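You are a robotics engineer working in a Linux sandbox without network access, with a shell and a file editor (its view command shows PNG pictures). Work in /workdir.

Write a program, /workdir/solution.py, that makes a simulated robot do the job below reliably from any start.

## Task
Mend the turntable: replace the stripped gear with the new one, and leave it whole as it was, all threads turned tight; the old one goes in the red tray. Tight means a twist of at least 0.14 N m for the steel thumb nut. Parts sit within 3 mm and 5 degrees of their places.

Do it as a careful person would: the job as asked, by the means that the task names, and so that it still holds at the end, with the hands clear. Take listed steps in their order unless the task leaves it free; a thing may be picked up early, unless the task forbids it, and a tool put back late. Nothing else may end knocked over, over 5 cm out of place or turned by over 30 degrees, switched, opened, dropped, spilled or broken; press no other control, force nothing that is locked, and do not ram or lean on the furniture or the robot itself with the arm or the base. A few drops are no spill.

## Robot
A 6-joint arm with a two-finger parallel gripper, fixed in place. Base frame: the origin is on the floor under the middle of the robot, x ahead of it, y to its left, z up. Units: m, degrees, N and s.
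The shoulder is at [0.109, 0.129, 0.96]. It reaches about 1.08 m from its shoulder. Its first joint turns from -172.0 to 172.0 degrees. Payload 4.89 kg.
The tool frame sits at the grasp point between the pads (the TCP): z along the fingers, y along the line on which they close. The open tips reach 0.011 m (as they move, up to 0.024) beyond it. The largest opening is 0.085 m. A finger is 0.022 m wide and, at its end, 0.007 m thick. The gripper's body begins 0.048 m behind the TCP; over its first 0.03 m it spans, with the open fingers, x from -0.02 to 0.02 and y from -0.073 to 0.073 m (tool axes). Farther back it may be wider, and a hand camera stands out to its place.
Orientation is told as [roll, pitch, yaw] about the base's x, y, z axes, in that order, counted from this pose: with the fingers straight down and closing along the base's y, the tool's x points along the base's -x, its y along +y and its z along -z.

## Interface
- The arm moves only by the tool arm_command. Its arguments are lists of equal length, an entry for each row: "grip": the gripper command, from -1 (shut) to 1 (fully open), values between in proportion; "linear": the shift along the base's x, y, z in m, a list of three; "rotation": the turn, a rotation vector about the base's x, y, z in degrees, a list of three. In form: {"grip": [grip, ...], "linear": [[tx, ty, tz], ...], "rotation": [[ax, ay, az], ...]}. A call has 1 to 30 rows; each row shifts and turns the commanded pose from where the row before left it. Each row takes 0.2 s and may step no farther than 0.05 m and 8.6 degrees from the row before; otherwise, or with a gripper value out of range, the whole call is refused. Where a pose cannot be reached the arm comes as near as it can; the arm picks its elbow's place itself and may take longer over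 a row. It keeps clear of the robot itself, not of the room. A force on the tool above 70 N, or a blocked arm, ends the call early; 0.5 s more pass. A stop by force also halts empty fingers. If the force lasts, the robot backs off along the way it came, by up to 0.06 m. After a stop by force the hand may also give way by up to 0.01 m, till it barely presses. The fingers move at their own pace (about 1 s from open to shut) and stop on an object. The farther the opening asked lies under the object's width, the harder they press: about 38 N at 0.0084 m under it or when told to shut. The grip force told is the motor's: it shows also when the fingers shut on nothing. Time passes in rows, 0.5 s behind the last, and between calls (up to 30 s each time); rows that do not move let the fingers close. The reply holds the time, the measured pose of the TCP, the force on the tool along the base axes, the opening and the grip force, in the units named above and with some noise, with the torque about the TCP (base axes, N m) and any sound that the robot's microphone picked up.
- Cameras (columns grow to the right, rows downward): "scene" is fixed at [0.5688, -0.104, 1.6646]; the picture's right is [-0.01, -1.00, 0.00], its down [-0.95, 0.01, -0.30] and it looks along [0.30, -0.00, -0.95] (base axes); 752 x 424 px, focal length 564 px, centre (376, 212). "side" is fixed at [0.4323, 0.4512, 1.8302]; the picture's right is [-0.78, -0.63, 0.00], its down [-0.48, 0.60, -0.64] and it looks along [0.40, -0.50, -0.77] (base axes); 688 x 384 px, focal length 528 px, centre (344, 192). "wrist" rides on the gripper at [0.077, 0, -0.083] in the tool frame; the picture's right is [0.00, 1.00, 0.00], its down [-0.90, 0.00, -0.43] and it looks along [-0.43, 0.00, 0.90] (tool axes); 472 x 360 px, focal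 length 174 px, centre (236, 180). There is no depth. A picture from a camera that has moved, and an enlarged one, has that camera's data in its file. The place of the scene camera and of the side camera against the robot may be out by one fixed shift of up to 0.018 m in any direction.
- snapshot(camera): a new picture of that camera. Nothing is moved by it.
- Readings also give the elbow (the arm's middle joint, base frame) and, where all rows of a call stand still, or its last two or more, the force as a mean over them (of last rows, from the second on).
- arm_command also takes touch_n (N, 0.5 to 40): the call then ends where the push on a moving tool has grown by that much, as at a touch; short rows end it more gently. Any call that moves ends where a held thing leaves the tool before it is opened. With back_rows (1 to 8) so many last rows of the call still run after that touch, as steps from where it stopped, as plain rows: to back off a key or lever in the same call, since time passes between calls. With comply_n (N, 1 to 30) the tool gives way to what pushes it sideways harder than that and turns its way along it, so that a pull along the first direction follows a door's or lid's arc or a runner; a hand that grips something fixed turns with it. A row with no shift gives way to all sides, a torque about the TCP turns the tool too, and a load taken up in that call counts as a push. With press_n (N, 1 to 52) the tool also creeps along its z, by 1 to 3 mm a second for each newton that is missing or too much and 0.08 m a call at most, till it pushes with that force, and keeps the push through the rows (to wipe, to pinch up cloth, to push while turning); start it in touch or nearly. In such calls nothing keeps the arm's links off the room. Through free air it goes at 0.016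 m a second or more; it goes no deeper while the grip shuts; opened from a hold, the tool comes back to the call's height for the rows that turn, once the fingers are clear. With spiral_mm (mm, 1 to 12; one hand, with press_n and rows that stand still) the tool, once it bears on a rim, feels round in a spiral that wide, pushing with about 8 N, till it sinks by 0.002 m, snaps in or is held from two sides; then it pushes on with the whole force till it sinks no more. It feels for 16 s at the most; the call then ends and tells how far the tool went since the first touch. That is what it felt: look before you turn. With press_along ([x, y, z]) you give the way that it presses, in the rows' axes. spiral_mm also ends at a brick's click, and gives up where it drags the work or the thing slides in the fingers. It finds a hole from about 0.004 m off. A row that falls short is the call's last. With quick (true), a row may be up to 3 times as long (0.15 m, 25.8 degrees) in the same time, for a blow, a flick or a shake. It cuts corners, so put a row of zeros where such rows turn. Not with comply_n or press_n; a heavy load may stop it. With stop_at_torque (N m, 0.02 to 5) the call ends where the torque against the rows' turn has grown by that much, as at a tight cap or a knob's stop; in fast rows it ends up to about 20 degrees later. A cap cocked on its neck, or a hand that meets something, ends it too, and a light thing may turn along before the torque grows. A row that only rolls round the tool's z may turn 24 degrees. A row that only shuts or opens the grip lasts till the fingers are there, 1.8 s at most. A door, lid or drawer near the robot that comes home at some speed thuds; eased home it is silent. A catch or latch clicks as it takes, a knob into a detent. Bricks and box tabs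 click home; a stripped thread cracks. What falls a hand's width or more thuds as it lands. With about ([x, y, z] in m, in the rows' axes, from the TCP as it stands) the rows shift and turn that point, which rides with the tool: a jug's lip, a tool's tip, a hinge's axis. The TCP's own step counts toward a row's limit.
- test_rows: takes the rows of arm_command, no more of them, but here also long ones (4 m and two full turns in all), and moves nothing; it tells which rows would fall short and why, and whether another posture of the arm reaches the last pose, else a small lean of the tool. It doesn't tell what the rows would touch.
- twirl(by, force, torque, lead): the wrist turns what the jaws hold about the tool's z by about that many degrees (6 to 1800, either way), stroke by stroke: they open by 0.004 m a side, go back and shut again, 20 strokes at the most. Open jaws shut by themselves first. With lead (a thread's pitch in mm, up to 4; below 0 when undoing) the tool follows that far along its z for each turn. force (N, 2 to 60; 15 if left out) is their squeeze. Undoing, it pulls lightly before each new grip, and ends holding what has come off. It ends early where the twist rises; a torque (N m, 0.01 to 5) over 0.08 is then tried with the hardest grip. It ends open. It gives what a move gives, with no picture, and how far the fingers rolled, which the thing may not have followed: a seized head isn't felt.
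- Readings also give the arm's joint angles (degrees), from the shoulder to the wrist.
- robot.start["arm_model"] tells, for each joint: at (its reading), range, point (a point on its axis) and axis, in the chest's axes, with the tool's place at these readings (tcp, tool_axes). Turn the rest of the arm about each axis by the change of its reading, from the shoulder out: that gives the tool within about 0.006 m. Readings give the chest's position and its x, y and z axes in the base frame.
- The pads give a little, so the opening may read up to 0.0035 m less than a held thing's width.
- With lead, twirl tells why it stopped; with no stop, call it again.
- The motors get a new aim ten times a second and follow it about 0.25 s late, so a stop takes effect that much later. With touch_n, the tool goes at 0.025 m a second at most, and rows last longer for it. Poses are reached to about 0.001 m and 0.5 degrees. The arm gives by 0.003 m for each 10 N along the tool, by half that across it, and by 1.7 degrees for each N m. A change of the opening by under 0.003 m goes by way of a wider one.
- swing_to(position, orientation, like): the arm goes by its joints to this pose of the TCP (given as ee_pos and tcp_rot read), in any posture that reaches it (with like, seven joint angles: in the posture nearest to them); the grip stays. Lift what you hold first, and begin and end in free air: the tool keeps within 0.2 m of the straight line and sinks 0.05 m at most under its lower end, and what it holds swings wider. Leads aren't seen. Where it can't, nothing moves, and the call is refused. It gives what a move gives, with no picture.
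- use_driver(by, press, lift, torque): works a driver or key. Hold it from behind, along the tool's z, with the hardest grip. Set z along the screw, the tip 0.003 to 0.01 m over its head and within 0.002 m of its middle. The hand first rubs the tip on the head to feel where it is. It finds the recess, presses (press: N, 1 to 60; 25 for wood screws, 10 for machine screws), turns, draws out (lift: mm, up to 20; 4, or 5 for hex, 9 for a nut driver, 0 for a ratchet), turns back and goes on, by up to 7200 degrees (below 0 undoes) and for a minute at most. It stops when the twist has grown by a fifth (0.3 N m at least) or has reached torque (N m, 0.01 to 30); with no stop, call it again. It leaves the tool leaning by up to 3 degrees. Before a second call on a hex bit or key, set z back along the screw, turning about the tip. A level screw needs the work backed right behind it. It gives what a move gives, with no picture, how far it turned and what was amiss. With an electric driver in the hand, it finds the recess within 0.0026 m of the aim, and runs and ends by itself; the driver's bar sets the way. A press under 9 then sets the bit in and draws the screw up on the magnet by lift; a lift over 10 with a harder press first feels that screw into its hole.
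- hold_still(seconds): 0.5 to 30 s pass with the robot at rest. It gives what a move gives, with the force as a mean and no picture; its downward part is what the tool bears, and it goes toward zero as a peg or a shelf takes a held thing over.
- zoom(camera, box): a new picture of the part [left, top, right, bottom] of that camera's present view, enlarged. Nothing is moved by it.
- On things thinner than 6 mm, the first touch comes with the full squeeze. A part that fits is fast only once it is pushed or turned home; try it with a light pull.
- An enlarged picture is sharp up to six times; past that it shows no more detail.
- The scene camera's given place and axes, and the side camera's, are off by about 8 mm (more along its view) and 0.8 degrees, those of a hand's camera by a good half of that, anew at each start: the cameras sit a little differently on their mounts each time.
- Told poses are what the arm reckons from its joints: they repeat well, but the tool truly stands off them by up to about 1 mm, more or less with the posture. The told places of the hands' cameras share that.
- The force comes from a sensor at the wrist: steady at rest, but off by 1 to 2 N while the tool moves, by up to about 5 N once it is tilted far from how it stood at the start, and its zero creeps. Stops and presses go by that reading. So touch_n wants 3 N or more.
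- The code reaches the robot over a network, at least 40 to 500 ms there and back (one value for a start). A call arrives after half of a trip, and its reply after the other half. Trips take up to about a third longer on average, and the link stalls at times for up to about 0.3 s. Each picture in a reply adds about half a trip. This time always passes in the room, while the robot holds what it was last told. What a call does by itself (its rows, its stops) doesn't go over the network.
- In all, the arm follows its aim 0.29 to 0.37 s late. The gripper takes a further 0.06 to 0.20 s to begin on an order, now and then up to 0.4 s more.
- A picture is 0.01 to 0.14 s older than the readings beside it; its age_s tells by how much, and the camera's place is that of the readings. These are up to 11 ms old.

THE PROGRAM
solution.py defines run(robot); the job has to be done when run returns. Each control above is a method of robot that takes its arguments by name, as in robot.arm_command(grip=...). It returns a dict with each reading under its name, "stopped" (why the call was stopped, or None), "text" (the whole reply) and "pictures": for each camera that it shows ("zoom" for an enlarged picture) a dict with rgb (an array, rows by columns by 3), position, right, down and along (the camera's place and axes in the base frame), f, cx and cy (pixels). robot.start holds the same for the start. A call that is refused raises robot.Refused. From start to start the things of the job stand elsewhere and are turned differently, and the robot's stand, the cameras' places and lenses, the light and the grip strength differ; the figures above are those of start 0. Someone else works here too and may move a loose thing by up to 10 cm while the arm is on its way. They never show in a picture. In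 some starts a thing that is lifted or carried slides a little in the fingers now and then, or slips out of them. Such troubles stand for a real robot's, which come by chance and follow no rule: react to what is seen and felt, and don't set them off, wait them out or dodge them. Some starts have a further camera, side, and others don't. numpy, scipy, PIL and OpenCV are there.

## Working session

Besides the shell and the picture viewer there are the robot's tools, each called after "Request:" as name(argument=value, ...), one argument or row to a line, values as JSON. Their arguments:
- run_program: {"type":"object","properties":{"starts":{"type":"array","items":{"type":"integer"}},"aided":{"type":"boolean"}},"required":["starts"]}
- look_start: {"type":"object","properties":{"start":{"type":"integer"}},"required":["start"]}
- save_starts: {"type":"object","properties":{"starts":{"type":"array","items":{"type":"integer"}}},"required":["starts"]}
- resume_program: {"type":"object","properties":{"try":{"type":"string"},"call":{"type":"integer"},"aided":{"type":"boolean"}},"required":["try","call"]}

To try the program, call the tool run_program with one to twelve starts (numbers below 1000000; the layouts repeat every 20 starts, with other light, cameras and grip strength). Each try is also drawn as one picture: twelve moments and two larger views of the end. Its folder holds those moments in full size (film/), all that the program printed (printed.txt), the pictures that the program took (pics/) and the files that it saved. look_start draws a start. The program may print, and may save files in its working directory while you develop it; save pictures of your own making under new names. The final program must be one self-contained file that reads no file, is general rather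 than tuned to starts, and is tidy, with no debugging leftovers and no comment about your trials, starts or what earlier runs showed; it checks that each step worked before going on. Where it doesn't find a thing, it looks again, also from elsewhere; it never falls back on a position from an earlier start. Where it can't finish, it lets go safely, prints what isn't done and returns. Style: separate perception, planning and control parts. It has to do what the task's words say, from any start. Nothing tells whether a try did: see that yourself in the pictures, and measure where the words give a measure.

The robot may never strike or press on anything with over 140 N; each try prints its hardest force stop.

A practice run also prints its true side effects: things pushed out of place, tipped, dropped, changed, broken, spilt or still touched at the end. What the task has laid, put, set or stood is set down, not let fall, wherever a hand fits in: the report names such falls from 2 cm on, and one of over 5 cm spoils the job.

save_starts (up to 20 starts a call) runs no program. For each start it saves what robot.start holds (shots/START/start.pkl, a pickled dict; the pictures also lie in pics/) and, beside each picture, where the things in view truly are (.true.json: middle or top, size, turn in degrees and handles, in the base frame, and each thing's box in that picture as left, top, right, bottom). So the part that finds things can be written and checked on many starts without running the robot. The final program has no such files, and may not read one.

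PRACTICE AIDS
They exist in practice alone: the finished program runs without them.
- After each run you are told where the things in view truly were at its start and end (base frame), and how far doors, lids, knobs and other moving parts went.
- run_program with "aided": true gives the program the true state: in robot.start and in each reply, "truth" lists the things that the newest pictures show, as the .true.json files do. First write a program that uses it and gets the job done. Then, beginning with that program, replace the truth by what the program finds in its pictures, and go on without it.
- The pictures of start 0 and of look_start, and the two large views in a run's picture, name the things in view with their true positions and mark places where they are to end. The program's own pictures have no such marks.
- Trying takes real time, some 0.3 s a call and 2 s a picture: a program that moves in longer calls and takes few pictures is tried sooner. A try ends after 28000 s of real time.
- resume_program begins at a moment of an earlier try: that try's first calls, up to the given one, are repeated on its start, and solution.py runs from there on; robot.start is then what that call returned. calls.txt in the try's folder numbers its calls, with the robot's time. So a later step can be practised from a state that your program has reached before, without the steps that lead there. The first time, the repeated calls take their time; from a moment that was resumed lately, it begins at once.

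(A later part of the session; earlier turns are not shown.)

View /tmp/m.png

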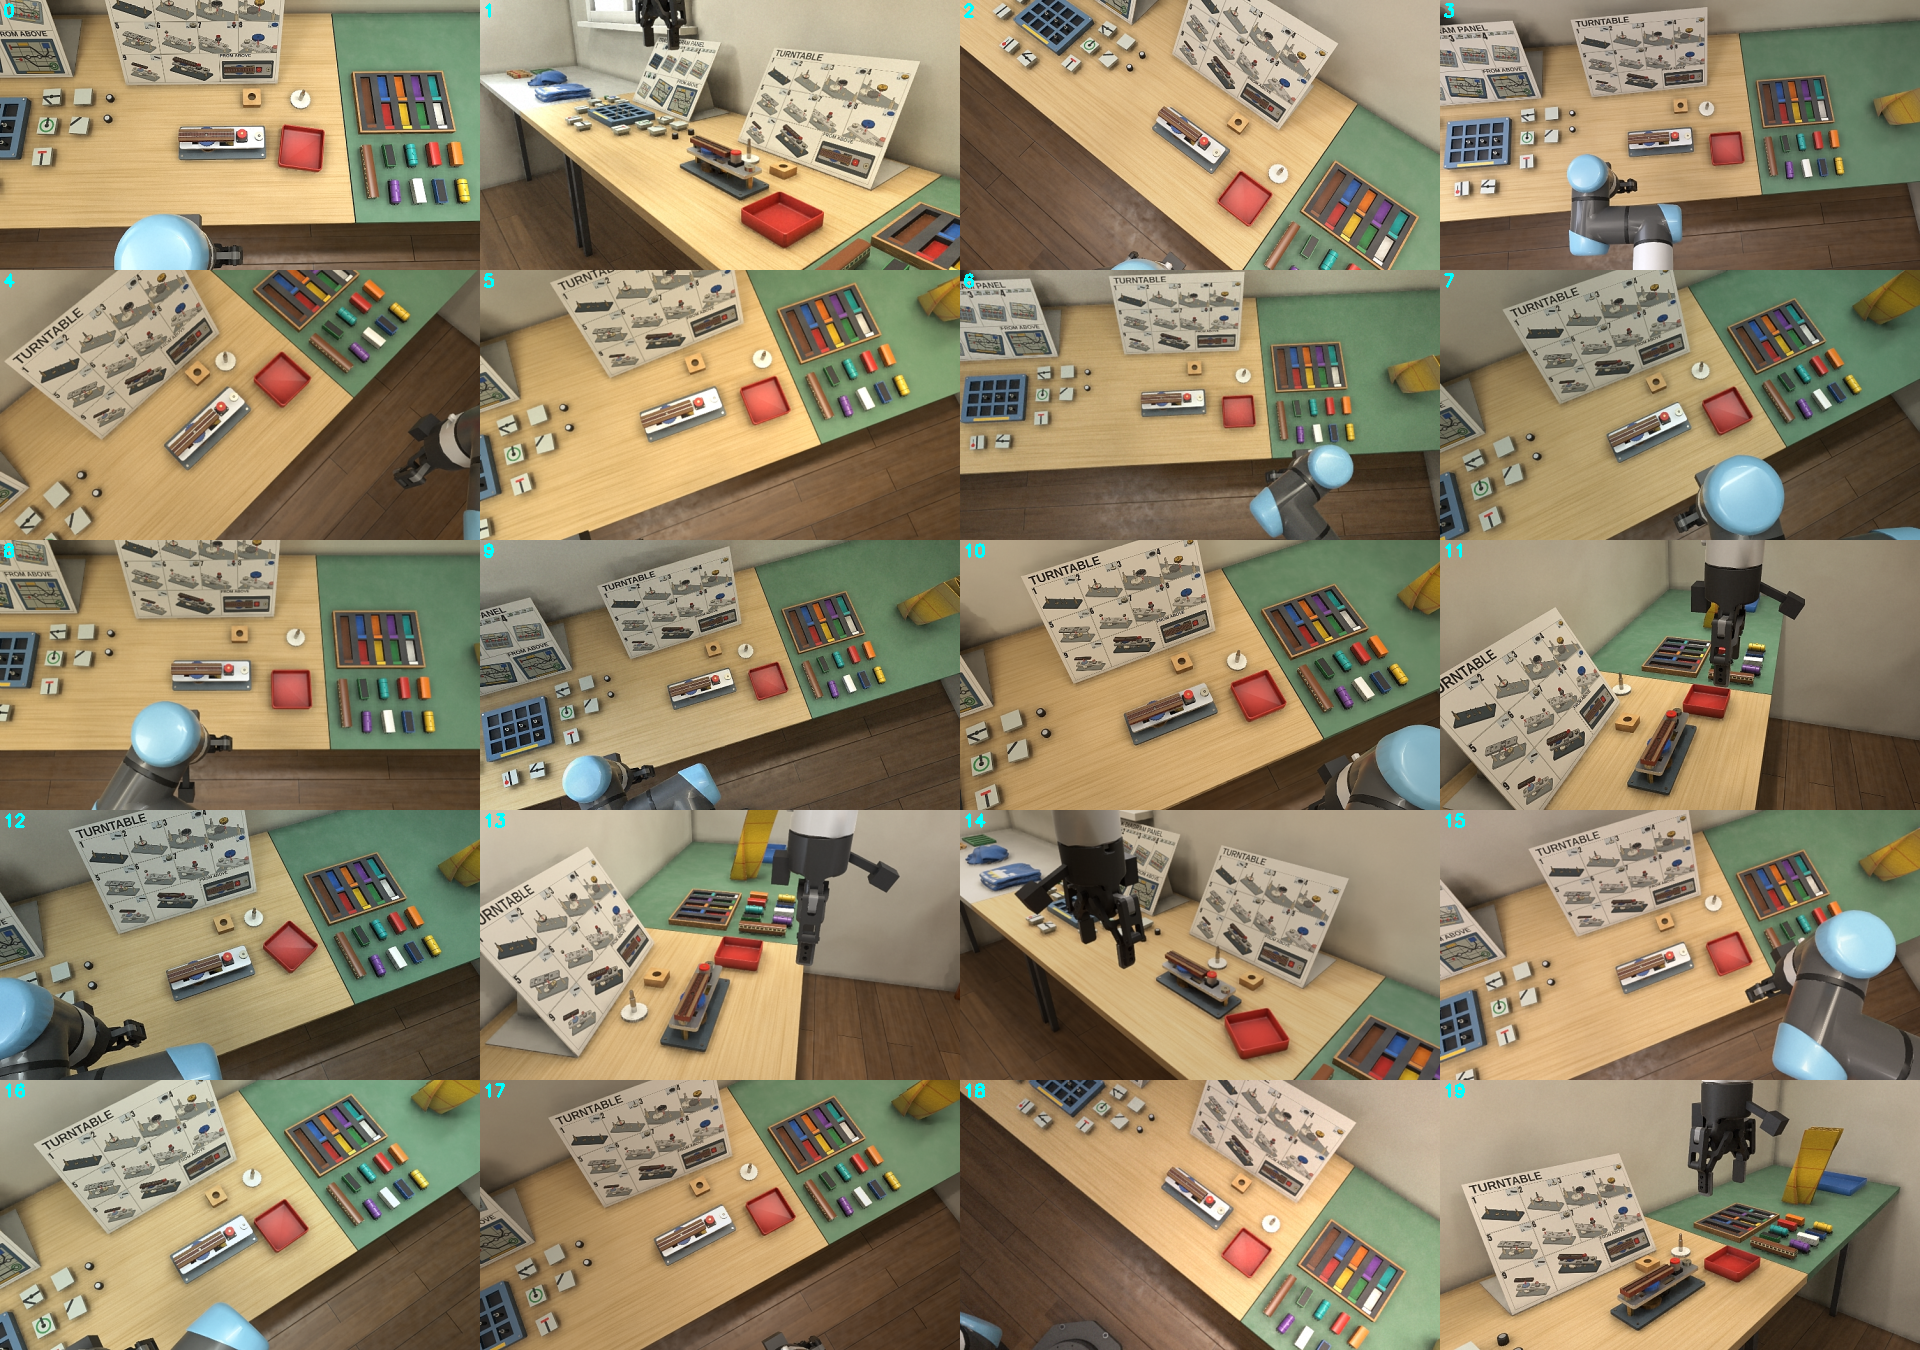

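```bash
cd /workdir; ls; ls dev dev/src; wc -l dev/src/*; cat dev/src/0_head.py dev/src/1_geometry.py
```

```text
dev
pics
runs
shots
solution.py
start0
dev:
aided1.py
aided_drop.py
cal_diag.py
cal_test.py
cal_test2.py
data.py
ex_common.py
lib.py
lib0.py
mounts.pkl
shifts.pkl
src
t_mounts.py
t_shifts.py

dev/src:
0_head.py
1_geometry.py
2_models.py
3_perception.py
4_planning.py
   33 dev/src/0_head.py
  185 dev/src/1_geometry.py
  129 dev/src/2_models.py
  276 dev/src/3_perception.py
  309 dev/src/4_planning.py
  932 total
"""Mends the turntable: takes it apart, swaps the stripped gear, builds it up again.

Parts of this file:
  geometry    poses, and shapes made of prisms
  models      the turntable's parts, the things beside it, the hand
  perception  fits those shapes to the edges in pictures
  planning    free bench space, grasps and carrying paths
  control     moves of the arm, fitting by touch, turning nuts
  job         the order of work, its checks and its recoveries
"""
import functools
import itertools
import math
from dataclasses import dataclass

import cv2
import numpy as np
from scipy.ndimage import maximum_filter1d
from scipy.optimize import least_squares
from scipy.spatial.transform import Rotation

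MM = 0.001
UP = np.array([0.0, 0.0, 1.0])


class Trouble(Exception):
    """A step cannot be finished."""


class Setback(Exception):
    """One attempt has failed; look again and try anew."""


# ---------------------------------------------------------------- geometry

def turn(axis, degrees):
    """The matrix of a turn about the axis 'x', 'y' or 'z'."""
    return Rotation.from_euler(axis, degrees, degrees=True).as_matrix()


def turn_between(start, end):
    """The rotation vector, in degrees, that takes one set of axes to another."""
    return Rotation.from_matrix(end @ start.T).as_rotvec(degrees=True)


def wrap(angle, period=360.0):
    return (angle + period / 2) % period - period / 2


def unit(vector):
    return vector / np.maximum(np.linalg.norm(vector, axis=-1, keepdims=True), 1e-12)


def bearing(vector):
    return math.degrees(math.atan2(vector[1], vector[0]))


def apart(a, b):
    """The distance of two points as seen from above."""
    return math.hypot(a[0] - b[0], a[1] - b[1])


def angle_of(axes):
    return math.degrees(Rotation.from_matrix(axes).magnitude())


def at_height(point, z):
    return np.array([point[0], point[1], z])


class Pose:
    """A place and three axes (the matrix's columns)."""

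    def __init__(self, at, axes=np.eye(3)):
        self.at = np.asarray(at, float)
        self.axes = np.asarray(axes, float)

    @staticmethod
    def upright(at, yaw):
        return Pose(at, turn('z', yaw))

    def __matmul__(self, other):
        return Pose(self.out(other.at), self.axes @ other.axes)

    def inverse(self):
        return Pose(-self.at @ self.axes, self.axes.T)

    def out(self, points):
        """Points of this frame, in the frame outside it."""
        return np.asarray(points) @ self.axes.T + self.at

    def into(self, points):
        """Points of the frame outside, in this frame."""
        return (np.asarray(points) - self.at) @ self.axes

    def shifted(self, shift):
        return Pose(self.at + shift, self.axes)

    @property
    def yaw(self):
        return bearing(self.axes[:, 1]) - 90.0

    @property
    def tilt(self):
        return math.degrees(math.acos(np.clip(self.axes[2, 2], -1, 1)))


def circle(diameter, x=0.0, y=0.0):
    """A polygon, in mm, whose sides touch the circle at their middles."""
    sides = 4 * int(np.clip(diameter / 5 + 2, 3, 10))
    angles = (np.arange(sides) + 0.5) * 2 * np.pi / sides
    radius = diameter / 2 / math.cos(np.pi / sides)
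    return np.column_stack([x + radius * np.cos(angles), y + radius * np.sin(angles)])


def box(length, width, x=0.0, y=0.0, corner=0.0):
    """A rectangle, in mm; its corners are cut as if rounded with that radius."""
    a, b, cut = length / 2, width / 2, 0.586 * corner
    quarter = np.array([(a, b - cut), (a - cut, b)] if corner else [(a, b)])
    half = np.vstack([quarter, quarter[::-1] * (-1, 1)])
    return np.vstack([half, -half]) + (x, y)


@dataclass(frozen=True, eq=False)
class Prism:
    """A convex outline between two heights, in mm.

    A mark (a hole, a screw head, a rail) is only seen as lines on the faces named by 'low' and 'high'.
    """
    outline: np.ndarray
    low: float
    high: float
    mark: bool = False

    def moved(self, x, z):
        low, high = (None if level is None else level + z for level in (self.low, self.high))
        return Prism(self.outline + (x, 0.0), low, high, self.mark)


def mark(outline, low, high):
    return Prism(outline, low, high, mark=True)


class Shape:
    """A rigid thing made of prisms: its edges, what it hides and the room it takes."""

    CREASE, MARK, CONTOUR = range(3)

    def __init__(self, *prisms, spacing=3.0):
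        self.prisms, self.hulls = prisms, []
        edges, planes = [], []
        for prism in prisms:
            sides = np.roll(prism.outline, -1, axis=0) - prism.outline
            outward = np.column_stack([unit(sides)[:, 1], -unit(sides)[:, 0], np.zeros(len(sides))])
            edges += self._rim_edges(prism, sides, outward, spacing)
            if not prism.mark:
                edges += self._upright_edges(prism, outward, spacing)
                walls = np.column_stack([outward, np.sum(outward[:, :2] * prism.outline, axis=1) * MM])
                planes.append(np.vstack([walls, (0, 0, 1, prism.high * MM), (0, 0, -1, -prism.low * MM)]))
                self.hulls.append(np.array([(x, y, z) for x, y in prism.outline for z in (prism.low, prism.high)]) * MM)
        points, steps, self.face_a, self.face_b, self.kind = (np.array(column) for column in zip(*edges))
        self.points, self.steps = points * MM, steps * MM
        self.planes = np.vstack(planes)
        self.first_planes = np.cumsum([0] + [len(group) for group in planes[:-1]])
        self.corners = np.vstack(self.hulls)
        self.middle = (self.corners.min(0) + self.corners.max(0)) / 2
        self.size = np.ptp(self.corners, axis=0)
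        self.radius = np.linalg.norm(self.corners - self.middle, axis=1).max()

    def _rim_edges(self, prism, sides, outward, spacing):
        edges = []
        for start, side, normal in zip(prism.outline, sides, outward):
            count = max(1, round(np.linalg.norm(side) / spacing))
            for share, (z, cap) in itertools.product((np.arange(count) + 0.5) / count,
                                                     ((prism.low, -UP), (prism.high, UP))):
                if z is not None:
                    edges.append((np.r_[start + share * side, z], np.r_[side / count, 0.0], cap, normal,
                                  self.MARK if prism.mark else self.CREASE))
        return edges

    def _upright_edges(self, prism, outward, spacing):
        count = max(1, round((prism.high - prism.low) / spacing))
        step = (prism.high - prism.low) / count
        return [(np.r_[corner, prism.low + (k + 0.5) * step], UP * step, before, after, self.CONTOUR)
                for corner, before, after in zip(prism.outline, np.roll(outward, 1, axis=0), outward)
                for k in range(count)]

    def seen_from(self, eye):
        """The indices of the edge points that show from a point of the shape's frame."""
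        rays = unit(eye - self.points)
        a, b = np.sum(rays * self.face_a, axis=1), np.sum(rays * self.face_b, axis=1)
        facing = np.choose(self.kind, [(a > 0) | (b > 0.1), a > 0.25, a * b < 0])
        facing = np.flatnonzero(facing)
        return facing[~self.hides(self.points[facing], eye)]

    def hides(self, points, eye):
        """Whether the shape lies between each point and the eye."""
        normals = self.planes[:, :3].T
        outside = points @ normals - self.planes[:, 3] + 0.3 * MM
        climb = (eye - points) @ normals
        crossing = -outside / np.where(np.abs(climb) < 1e-12, 1e-12, climb)
        inward = climb < -1e-12
        enter = np.maximum.reduceat(np.where(inward, crossing, 0.0), self.first_planes, axis=1)
        leave = np.minimum.reduceat(np.where(inward, 1.0, crossing), self.first_planes, axis=1)
        return np.any(np.maximum(enter, 0.0) < leave, axis=1)

    def gap_to(self, points):
        """About how far each point lies outside the shape; below zero inside."""
        outside = points @ self.planes[:, :3].T - self.planes[:, 3]
        return np.maximum.reduceat(outside, self.first_planes, axis=1).min(axis=1)

    def lowest(self, pose):
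        return pose.out(self.corners)[:, 2].min()

    def highest(self, pose):
        return pose.out(self.corners)[:, 2].max()
```

```bash
cd /workdir; cat dev/src/2_models.py
```

```text
# ---------------------------------------------------------------- models
# Outlines are in mm. A thing's origin lies under its middle; the base's x points to the deck's end.

def rounds(*tiers):
    """Discs on one axis, each given as (diameter, low, high)."""
    return [Prism(circle(diameter), low, high) for diameter, low, high in tiers]


def corners(x, y):
    return itertools.product((-x, x), (-y, y))


@dataclass(frozen=True, eq=False)
class Thing:
    name: str
    shape: Shape
    period: float = 0.0         # the turn about its z after which it looks the same; 0 if it is round
    blur: float = 0.6 * MM      # detail finer than this (teeth, knurls) is not in the shape
    tilts: tuple = (0,)         # how it may lie after a fall

    @property
    def long(self):
        return self.shape.size[0] > 2 * self.shape.size[1]


@dataclass(frozen=True, eq=False)
class Part(Thing):
    seat: Pose = None           # its place on the base
    entry: float = 0.0          # how far over the seat it is clear of pins and sockets
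    width: float = 0.0          # across the band where it is gripped
    band: tuple = (0.0, 0.0)    # the heights over its foot between which it is gripped
    lying: float = 90.0         # its tilt when it lies on its side
    two_sided: bool = False     # the same either way up


def make_part(name, prisms, along, level, entry, width, band, **more):
    return Part(name, Shape(*prisms), seat=Pose(np.array([along, 0, level]) * MM), entry=entry * MM,
                width=width * MM, band=(band[0] * MM, band[1] * MM), **more)


SHAFT, STUD, BLACK_PIN, BRASS_PIN, SOCKET = 37.4, 92.5, 3.4, -25.6, -49.6
TEETH = 1.0 * MM
THREAD_LENGTH, THREAD_PITCH = 6 * MM, 1 * MM

DECK = make_part('deck', [Prism(box(136, 30, corner=3), 0, 10.5), mark(circle(8.2), 0, 10),
                          mark(box(134, 16.6), None, 11.5), *[mark(box(135, 1.4, 0, y), None, 14) for y in (-5, 5)]],
                 SHAFT, 64, entry=11, width=30, band=(0, 11), period=180, tilts=(0, 14, 28, 180))
DISC = make_part('index disc', rounds((49, 0, 8)) + [mark(circle(8.1), 0, 8)],
                 SHAFT, 56, entry=19, width=49, band=(0, 8), blur=TEETH, tilts=(0, 18, 90), two_sided=True)
MOTOR = make_part('motor', rounds((11, 0, 8), (23.5, 27, 50)) + [
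    Prism(box(16, 16), 11, 19), Prism(box(28, 28, corner=3.5), 19, 27), mark(circle(6), None, 50)],
    SOCKET, 31, entry=20, width=24, band=(28, 50), period=90, lying=95, tilts=(0, 35, 75, 95, 115, 180))
NUTS = [make_part(name, rounds((22, 0, 11)) + [mark(circle(6.3), 0, 11)],
                  along, 50, entry=12, width=22, band=(0, 11), blur=0.8 * MM, tilts=(0, 25, 90), two_sided=True)
        for name, along in (('thumb nut at the deck', STUD), ('thumb nut at the motor', -STUD))]
PLATE = make_part('bearing plate', [Prism(box(211, 56, corner=5), 0, 8)] + [mark(outline, 0, 8) for outline in (
    circle(6.5, STUD + 0.5), circle(6.5, 0.5 - STUD), circle(5.5, BLACK_PIN + 0.5), circle(5.5, BRASS_PIN + 0.5),
    circle(12.5, SHAFT + 0.5), box(16.5, 16.5, SOCKET + 0.5), box(35, 12, -10.5, 16), box(35, 12, -10.5, -16),
    box(16, 34, 67))],
    -0.5, 42, entry=33, width=56, band=(0, 8), period=360, tilts=(0, 12, 24))
BRASS_GEAR = make_part('brass gear', rounds((15, 0, 10), (36.3, 10, 18), (11, 18, 19)) + [mark(circle(5), 0, 19)],
                       BRASS_PIN, 21, entry=28, width=35, band=(10, 18), blur=TEETH, tilts=(0, 20, 40, 90, 160, 180))
BLACK_GEAR = make_part('black gear', rounds((15, 0, 9.5), (45, 9.5, 17), (12, 17, 28)) + [mark(circle(5), 0, 28)],
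                       BLACK_PIN, 12, entry=37, width=43, band=(9, 17), blur=TEETH, tilts=(0, 18, 33, 90, 145, 180))
OLD_GEAR, NEW_GEAR = (
    make_part(name, rounds((54, 0, 8), (12, 8, 43), (8, 43, 60)),
              SHAFT, 12, entry=22, width=12, band=(15, 44), blur=TEETH, lying=113, tilts=(0, 14, 28, 113))
    for name in ('stripped gear', 'new gear'))

TAKING_APART = [DECK, DISC, MOTOR, *NUTS, PLATE, BRASS_GEAR, BLACK_GEAR, OLD_GEAR]
BUILDING_UP = [NEW_GEAR, BLACK_GEAR, BRASS_GEAR, PLATE, *NUTS, MOTOR, DISC, DECK]

BASE = Thing('base', Shape(
    Prism(box(226, 90, corner=5), 0, 9.7),
    *[mark(circle(6, x, y), None, 10.3) for x, y in corners(104.4, 36.1)],
    *[Prism(circle(diameter, x), low, high) for x, diameter, low, high in (
        (STUD, 13.3, 9, 42), (-STUD, 13.3, 9, 42), (STUD, 5.2, 42, 60), (-STUD, 5.2, 42, 60),
        (BLACK_PIN, 4, 9, 48), (BRASS_PIN, 4, 9, 48), (BRASS_PIN, 9, 9, 21), (SHAFT, 4, 9, 32))]), period=360)
REST = Thing('motor rest', Shape(Prism(box(48, 48, corner=3.5), 0, 21), mark(circle(21.8), None, 21)), period=90)
TRAY = Thing('red tray', Shape(
    Prism(box(103, 103, corner=6), 0, 4),
    *[Prism(box(*size, x, y), 4, 29.5) for size, x, y in (
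        ((3, 100), 53.5, 0), ((3, 100), -53.5, 0), ((100, 3), 0, 53.5), ((100, 3), 0, -53.5))], spacing=5), period=90)
MOTOR_IN_REST, TRAY_FLOOR = 2 * MM, 4 * MM
MOTOR_CAP = Thing('motor cap', Shape(*rounds((23.5, -4, 0)), mark(circle(6), None, 0), spacing=1))

TURNTABLE_OUTLINE = Thing('turntable', Shape(
    BASE.shape.prisms[0],
    *[part.shape.prisms[index].moved(*part.seat.at[[0, 2]] / MM)
      for part, index in ((PLATE, 0), (DECK, 0), (DISC, 0), (MOTOR, 1), (NUTS[1], 0))], spacing=6), period=360)


def assembly(parts):
    """The base with these parts on their seats, as one thing."""
    prisms = [prism.moved(*part.seat.at[[0, 2]] / MM) for part in parts for prism in part.shape.prisms]
    return Thing('turntable', Shape(*BASE.shape.prisms, *prisms), period=360)


FINGERS_DOWN = np.diag([-1.0, 1.0, -1.0])
FULL_OPENING = 85 * MM
PAD_HALF = 11 * MM
CAMERA_MOUNT = Pose((0.077, 0, -0.083), turn('y', -25.5) @ turn('z', 90))


def tip_reach(width):
    """How far the finger tips reach beyond the TCP at this opening."""
    return math.sqrt(0.0575 ** 2 - (width / 2 - 0.0055) ** 2) - 0.0326


def hand(width):
    """The gripper with its camera, in the tool frame."""
    return _hand(round(width / MM))


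@functools.lru_cache(maxsize=None)
def _hand(width):
    half, tip = width / 2, tip_reach(width * MM) / MM
    links = ((22, half, half + 7.5, tip - 38, tip), (20, half + 7, half + 15, tip - 50, tip - 14),
             (38, half + 4, half + 30, -60, tip - 38))
    fingers = [Prism(box(wide, outer - inner, 0, side * (inner + outer) / 2), low, high)
               for side in (-1, 1) for wide, inner, outer, low, high in links]
    return Shape(*fingers, Prism(box(40, 146), -78, -60), Prism(box(40, 60), -78, -48),
                 Prism(circle(84), -200, -78), spacing=7)


CAMERA_BODY = CAMERA_MOUNT.out(Shape(Prism(box(50, 50), -30, 4), spacing=10).points)

UPPER_ARM_AND_FOREARM, WRIST_ASIDE, WRIST_LINK, WRIST_TO_TCP, WRIST_RADIUS = 0.817, 0.134, 0.1, 0.242, 0.06
```

```bash
cd /workdir; cat dev/src/3_perception.py
```

```text
# ---------------------------------------------------------------- perception

FAINT_CONTRAST = 0.08
DIRECTIONS = 8

# How far a fit may shift (m) along and turn (rad) about x, y and z.
ON_A_LEVEL = np.array([0.02, 0.02, 0.0, 0.0, 0.0, 0.2])
UPRIGHT = np.array([0.02, 0.02, 0.02, 0.0, 0.0, 0.2])
ANY_WAY = np.array([0.02, 0.02, 0.02, 0.2, 0.2, 0.2])


class View:
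    """A picture with its camera; 'screens' are the (shape, pose) pairs that may hide things in it."""

    def __init__(self, picture, camera=None, screens=()):
        self.rgb, self.f = picture['rgb'], picture['f']
        self.centre = np.array([picture['cx'], picture['cy']]) - 0.5
        self.camera = camera or told_camera(picture)
        self.screens = list(screens)
        self.heeded = np.ones(self.rgb.shape[:2], np.uint8)
        self._slopes, self._nearness = {}, {}

    def project(self, points):
        local = self.camera.into(points)
        return self.centre + self.f * local[..., :2] / np.maximum(local[..., 2:], 1e-3)

    def frames(self, pixels, border=2):
        return np.all((pixels > border) & (pixels < np.array(self.rgb.shape[1::-1]) - 1 - border), axis=-1)

    def pixel_size(self, point):
        return max(self.camera.into(point)[2], 0.02) / self.f

    def sigma(self, length, point):
        """A length at that point in pixels, in coarse steps so that results can be shared."""
        return 2 ** (round(2 * math.log2(max(length / self.pixel_size(point), 0.7))) / 2)

    def covered_by(self, screens):
        """The mask of the pixels that show any of these shapes."""
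        height, width = self.rgb.shape[:2]
        pixels = np.mgrid[1.5:width:4, 1.5:height:4].T
        rays = np.dstack([(pixels - self.centre) / self.f, np.ones(pixels.shape[:2])])
        far = self.camera.out(2.0 * rays.reshape(-1, 3))
        hidden = np.any([shape.hides(pose.into(far), pose.into(self.camera.at)) for shape, pose in screens], axis=0)
        mask = cv2.dilate(hidden.reshape(pixels.shape[:2]).astype(np.uint8), np.ones((3, 3)))
        return cv2.resize(mask, (width, height), interpolation=cv2.INTER_NEAREST) > 0

    def overlook(self, known):
        """Leaves out the hand, and the edges that known things account for."""
        self.heeded[self.covered_by(self.screens)] = 0
        for shape, pose in known:
            radius = max(2, round(1.8 * MM / self.pixel_size(pose.at)))
            for pixel in self.trace(shape, pose, known)[1]:
                cv2.circle(self.heeded, np.rint(pixel).astype(int), radius, 0, -1)
        self._slopes, self._nearness = {}, {}
        return self

    def slopes(self, sigma):
        """The structure tensor (xx, xy, yy) of the log colours, scaled to the contrast of a step."""
        if sigma not in self._slopes:
            shades = cv2.GaussianBlur(np.log(self.rgb.astype(np.float32) + 20), (0, 0), sigma)
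            shades = 2 * shades - shades.mean(axis=2, keepdims=True)
            scale = math.sqrt(2 * np.pi * (sigma ** 2 + 0.8)) / 8
            x, y = (cv2.Sobel(shades, cv2.CV_32F, dx, 1 - dx, scale=scale) for dx in (1, 0))
            self._slopes[sigma] = np.dstack([(a * b).mean(axis=2) * self.heeded for a, b in ((x, x), (x, y), (y, y))])
        return self._slopes[sigma]

    def nearness(self, sigma, spread):
        """For each direction and pixel: how much more like such an edge it is nearby than all around."""
        if (sigma, spread) not in self._nearness:
            disc = cv2.getStructuringElement(cv2.MORPH_ELLIPSE, (2 * int(spread / 2) + 1,) * 2)
            maps = []
            for angle in np.arange(DIRECTIONS) * np.pi / DIRECTIONS:
                _, quality = edge_quality(self.slopes(sigma), math.cos(angle), math.sin(angle))
                near = cv2.GaussianBlur(cv2.dilate(quality, disc), (0, 0), spread / 2)
                maps.append(near - cv2.blur(near, (int(12 * spread),) * 2))
            self._nearness[sigma, spread] = np.array(maps)
        return self._nearness[sigma, spread]

    def trace(self, shape, pose, screens):
        """The shape's edge points that show here: their places, their pixels, and normals in the picture."""
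        chosen = shape.seen_from(pose.into(self.camera.at))
        chosen = chosen[self.frames(self.project(pose.out(shape.points[chosen])))]
        for screen, place in screens:
            chosen = chosen[~screen.hides(place.into(pose.out(shape.points[chosen])), place.into(self.camera.at))]
        points = pose.out(shape.points[chosen])
        pixels = self.project(points)
        along = self.project(points + shape.steps[chosen] @ pose.axes.T) - pixels
        long_enough = np.linalg.norm(along, axis=1) * self.pixel_size(pose.at) > 0.35 * np.linalg.norm(
            shape.steps[chosen], axis=1)
        normals = unit(along)[:, ::-1] * (1, -1)
        return points[long_enough], pixels[long_enough], normals[long_enough]

    def match(self, thing, pose, screens, reach):
        """The edges in the picture that lie across from the thing's own, within reach."""
        points, pixels, normals = self.trace(thing.shape, pose, [*self.screens, *screens])
        middle = pose.out(thing.shape.middle)
        local = self.camera.into(points)
        sizes = local[:, 2:] / self.f
        across = np.column_stack([normals, -np.sum(normals * local[:, :2], axis=1) / local[:, 2]]) @ self.camera.axes.T
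        count = math.ceil(reach / self.pixel_size(middle)) + 2
        offsets = np.arange(-count, count + 1)
        line = (pixels[:, None] + offsets[:, None] * normals[:, None]).astype(np.float32)
        slopes = self.slopes(self.sigma(thing.blur, middle))
        slopes = cv2.remap(slopes, line, None, cv2.INTER_LINEAR) if len(line) else np.zeros((0, len(offsets), 3))
        strength, quality = edge_quality(slopes, normals[:, :1], normals[:, 1:])
        before, here, after = strength[:, :-2], strength[:, 1:-1], strength[:, 2:]
        peak = (here > before) & (here >= after)
        fine = np.where(peak, (after - before) / np.maximum(4 * here - 2 * before - 2 * after, 1e-12), 0.0)
        return Matches(np.hstack([across, np.cross(points - middle, across)]),
                       (offsets[1:-1] + fine) * sizes, quality[:, 1:-1] * peak, sizes)


def told_camera(picture):
    return Pose(picture['position'], np.column_stack([picture[key] for key in ('right', 'down', 'along')]))


def edge_quality(slopes, x, y):
    """The contrast across the normal (x, y), and from 0 to 1 how surely an edge with that normal is there."""
    xx, xy, yy = slopes[..., 0], slopes[..., 1], slopes[..., 2]
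    across = np.maximum(x * x * xx + 2 * x * y * xy + y * y * yy, 0)
    total = xx + yy + 1e-9
    return np.sqrt(across), (across / total) ** 3 * across / (across + FAINT_CONTRAST ** 2)


@dataclass
class Matches:
    """For each edge point: how it moves with the pose, and the offsets and qualities of edges near it."""
    rates: np.ndarray
    offsets: np.ndarray
    qualities: np.ndarray
    pixel_sizes: np.ndarray

    def likeness(self, step, spread):
        spread = np.maximum(spread, 0.6 * self.pixel_sizes)
        miss = self.offsets - (self.rates @ step)[:, None]
        return self.qualities * np.exp(-0.5 * (miss / spread) ** 2)


@dataclass
class Sighting:
    pose: Pose
    share: float    # of the edges that should show, how many do
    count: int      # how many edge points should show, in a view

    @property
    def evidence(self):
        return (self.share - 0.25) * math.sqrt(self.count)


def judge(thing, pose, views, screens=()):
    """How well the pictures bear out that the thing is at this pose."""
    matches = [view.match(thing, pose, screens, 2 * MM) for view in views]
    likeness = np.concatenate([match.likeness(np.zeros(6), 0.7 * MM).max(axis=1) for match in matches])
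    return Sighting(pose, likeness.sum() / (len(likeness) + 1), len(likeness) // len(views))


def fit(thing, pose, views, screens=(), slack=ANY_WAY, reach=4 * MM):
    """Draws the pose on to the edges within reach."""
    stiffness = np.diag(1 / np.maximum(slack, 1e-7) ** 2)
    for spread in np.geomspace(reach / 2, 0.5 * MM, 5):
        matches = [view.match(thing, pose, screens, 3 * spread) for view in views]
        step = np.zeros(6)
        for _ in range(5):
            left, right = stiffness * (8 * spread) ** 2, np.zeros(6)
            for match in matches:
                pull = match.likeness(step, spread) * match.qualities
                pull /= pull.sum(axis=1, keepdims=True) + 0.15
                left = left + (match.rates.T * pull.sum(axis=1)) @ match.rates
                right = right + match.rates.T @ np.sum(pull * match.offsets, axis=1)
            step = np.linalg.solve(left, right)
        middle = pose.out(thing.shape.middle) + step[:3]
        axes = Rotation.from_rotvec(step[3:]).as_matrix() @ pose.axes
        pose = Pose(middle - axes @ thing.shape.middle, axes)
    return judge(thing, pose, views, screens)


def grid(half_side, step, rises=(0.0,)):
    ticks = step * np.arange(-round(half_side / step), round(half_side / step) + 1)
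    return np.array(list(itertools.product(ticks, ticks, rises)))


def slide(thing, guess, shifts, views, step):
    """Tries the guessed pose with each of the shifts: the best score, and its pose."""
    middle = guess.out(thing.shape.middle)
    score, weight = np.zeros(len(shifts)), 0
    for view in views:
        points, _, normals = view.trace(thing.shape, guess, ())
        every = max(1, round(len(points) / 60))
        points, normals = points[::every], normals[::every]
        maps = view.nearness(view.sigma(thing.blur, middle), view.sigma(step, middle))
        way = np.rint(np.arctan2(normals[:, 1], normals[:, 0]) / np.pi * DIRECTIONS).astype(int) % DIRECTIONS
        x, y, z = (view.camera.into(points).T.astype(np.float32)[:, None]
                   + (shifts @ view.camera.axes).T.astype(np.float32)[..., None])
        column, row = ((view.f * side / z + float(centre) + 0.5).clip(0, size - 1).astype(np.int32)
                       for side, centre, size in zip((x, y), view.centre, maps.shape[:0:-1]))
        score += every * maps[way, row, column].sum(axis=1)
        weight += every * len(points)
    return score.max() / math.sqrt(weight + 20), guess.shifted(shifts[score.argmax()])


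def attitudes(thing, tilts, step):
    """The ways that the thing can be turned with these tilts, about a step apart at its rim."""
    angle = math.degrees(1.5 * step / thing.shape.radius)
    for tilt in tilts:
        tilted = tilt % 180 != 0
        if thing.long:
            leans = [turn('y', tilt), turn('y', -tilt), turn('x', tilt), turn('x', -tilt)][:4 if tilted else 1]
            span, count = thing.period, thing.period / angle
        else:
            leans, span = [turn('y', tilt)], 360 if tilted else thing.period
            count = span / angle * (math.sin(math.radians(tilt)) if tilted else 1)
        for yaw, lean in itertools.product(np.linspace(0, span, max(1, round(count)), endpoint=False), leans):
            yield turn('z', yaw) @ lean


def search(thing, views, patches, tilts=(0,), screens=(), slack=ANY_WAY, step=3 * MM, tries=12):
    """The likeliest sightings of a thing, best first.

    Each patch is (middle on the bench, half its side, the heights over it at which the thing may rest).
    """
    proposals = []
    for middle, half_side, rises in patches:
        shifts = grid(half_side, step, rises)
        for axes in attitudes(thing, tilts, step):
            origin = Pose(np.zeros(3), axes)
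            guess = Pose(middle - at_height(origin.out(thing.shape.middle), thing.shape.lowest(origin)), axes)
            proposals.append(slide(thing, guess, shifts, views, step))
    chosen = []
    for _, pose in sorted(proposals, key=lambda proposal: -proposal[0]):
        alike = [other for other in chosen
                 if np.linalg.norm((other.at - pose.at) + (other.axes - pose.axes) @ thing.shape.middle) < 4 * step]
        if len(alike) < 4 and len(chosen) < tries:
            chosen.append(pose)
    sightings = [fit(thing, pose, views, screens, slack, 3 * step) for pose in chosen]
    return sorted(sightings, key=lambda sighting: -sighting.evidence)


def solve_mount(shots, mount, cap, known_height=None):
    """How the camera sits on the hand, from pictures of the motor's cap taken from all round.

    Each shot is (picture, tool pose). Gives the mount, the cap's middle and the remaining error.
    """
    def mount_of(values):
        return mount @ Pose(values[:3], Rotation.from_rotvec(values[3:6]).as_matrix())

    def errors(values, seen):
        views = [View(picture, tool @ mount_of(values)) for picture, tool, _ in seen]
        misses = [(view.project(values[6:]) - pixel) * view.pixel_size(cap) for view, (*_, pixel) in zip(views, seen)]
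        height = 0.0 if known_height is None else values[8] - known_height
        return np.r_[np.ravel(misses) / (0.1 * MM), values[:3] / (5 * MM), values[3:6] / 0.008, height / (0.1 * MM)]

    values = np.r_[np.zeros(6), cap]
    for half_side in (22 * MM, 4 * MM):
        seen = []
        for picture, tool in shots:
            view = View(picture, tool @ mount_of(values))
            _, guess = slide(MOTOR_CAP, Pose(values[6:]), grid(half_side, MM, (-8 * MM, 0, 8 * MM)), [view], MM)
            sighting = fit(MOTOR_CAP, guess, [view], slack=UPRIGHT, reach=2 * MM)
            if sighting.share > 0.5:
                seen.append((picture, tool, view.project(sighting.pose.at)))
        if len(seen) < 5:
            return mount, cap, math.inf
        values = least_squares(errors, values, args=(seen,), x_scale=MM, loss='soft_l1', f_scale=2).x
    return mount_of(values), values[6:], np.abs(errors(values, seen)[:-7]).max() * 0.1 * MM


def bare_bench(view, base):
    """The mask of the pixels that have the colour of the bench round the base."""
    shades = np.log(cv2.GaussianBlur(view.rgb.astype(np.float32), (0, 0), 1.0) + 10)
    colour = np.dstack([shades[..., 0] - shades[..., 1], shades[..., 1] - shades[..., 2], shades[..., 1]])
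    ring = view.project(base.out(Shape(Prism(box(290, 170), 0, 1), spacing=10).points))
    column, row = np.rint(ring[view.frames(ring)]).astype(int).T
    hand_shows = view.covered_by(view.screens)
    usual = np.median(colour[row, column][~hand_shows[row, column]], axis=0)
    return (np.linalg.norm((colour - usual) / (0.11, 0.15, 0.7), axis=2) < 1) & ~hand_shows
```

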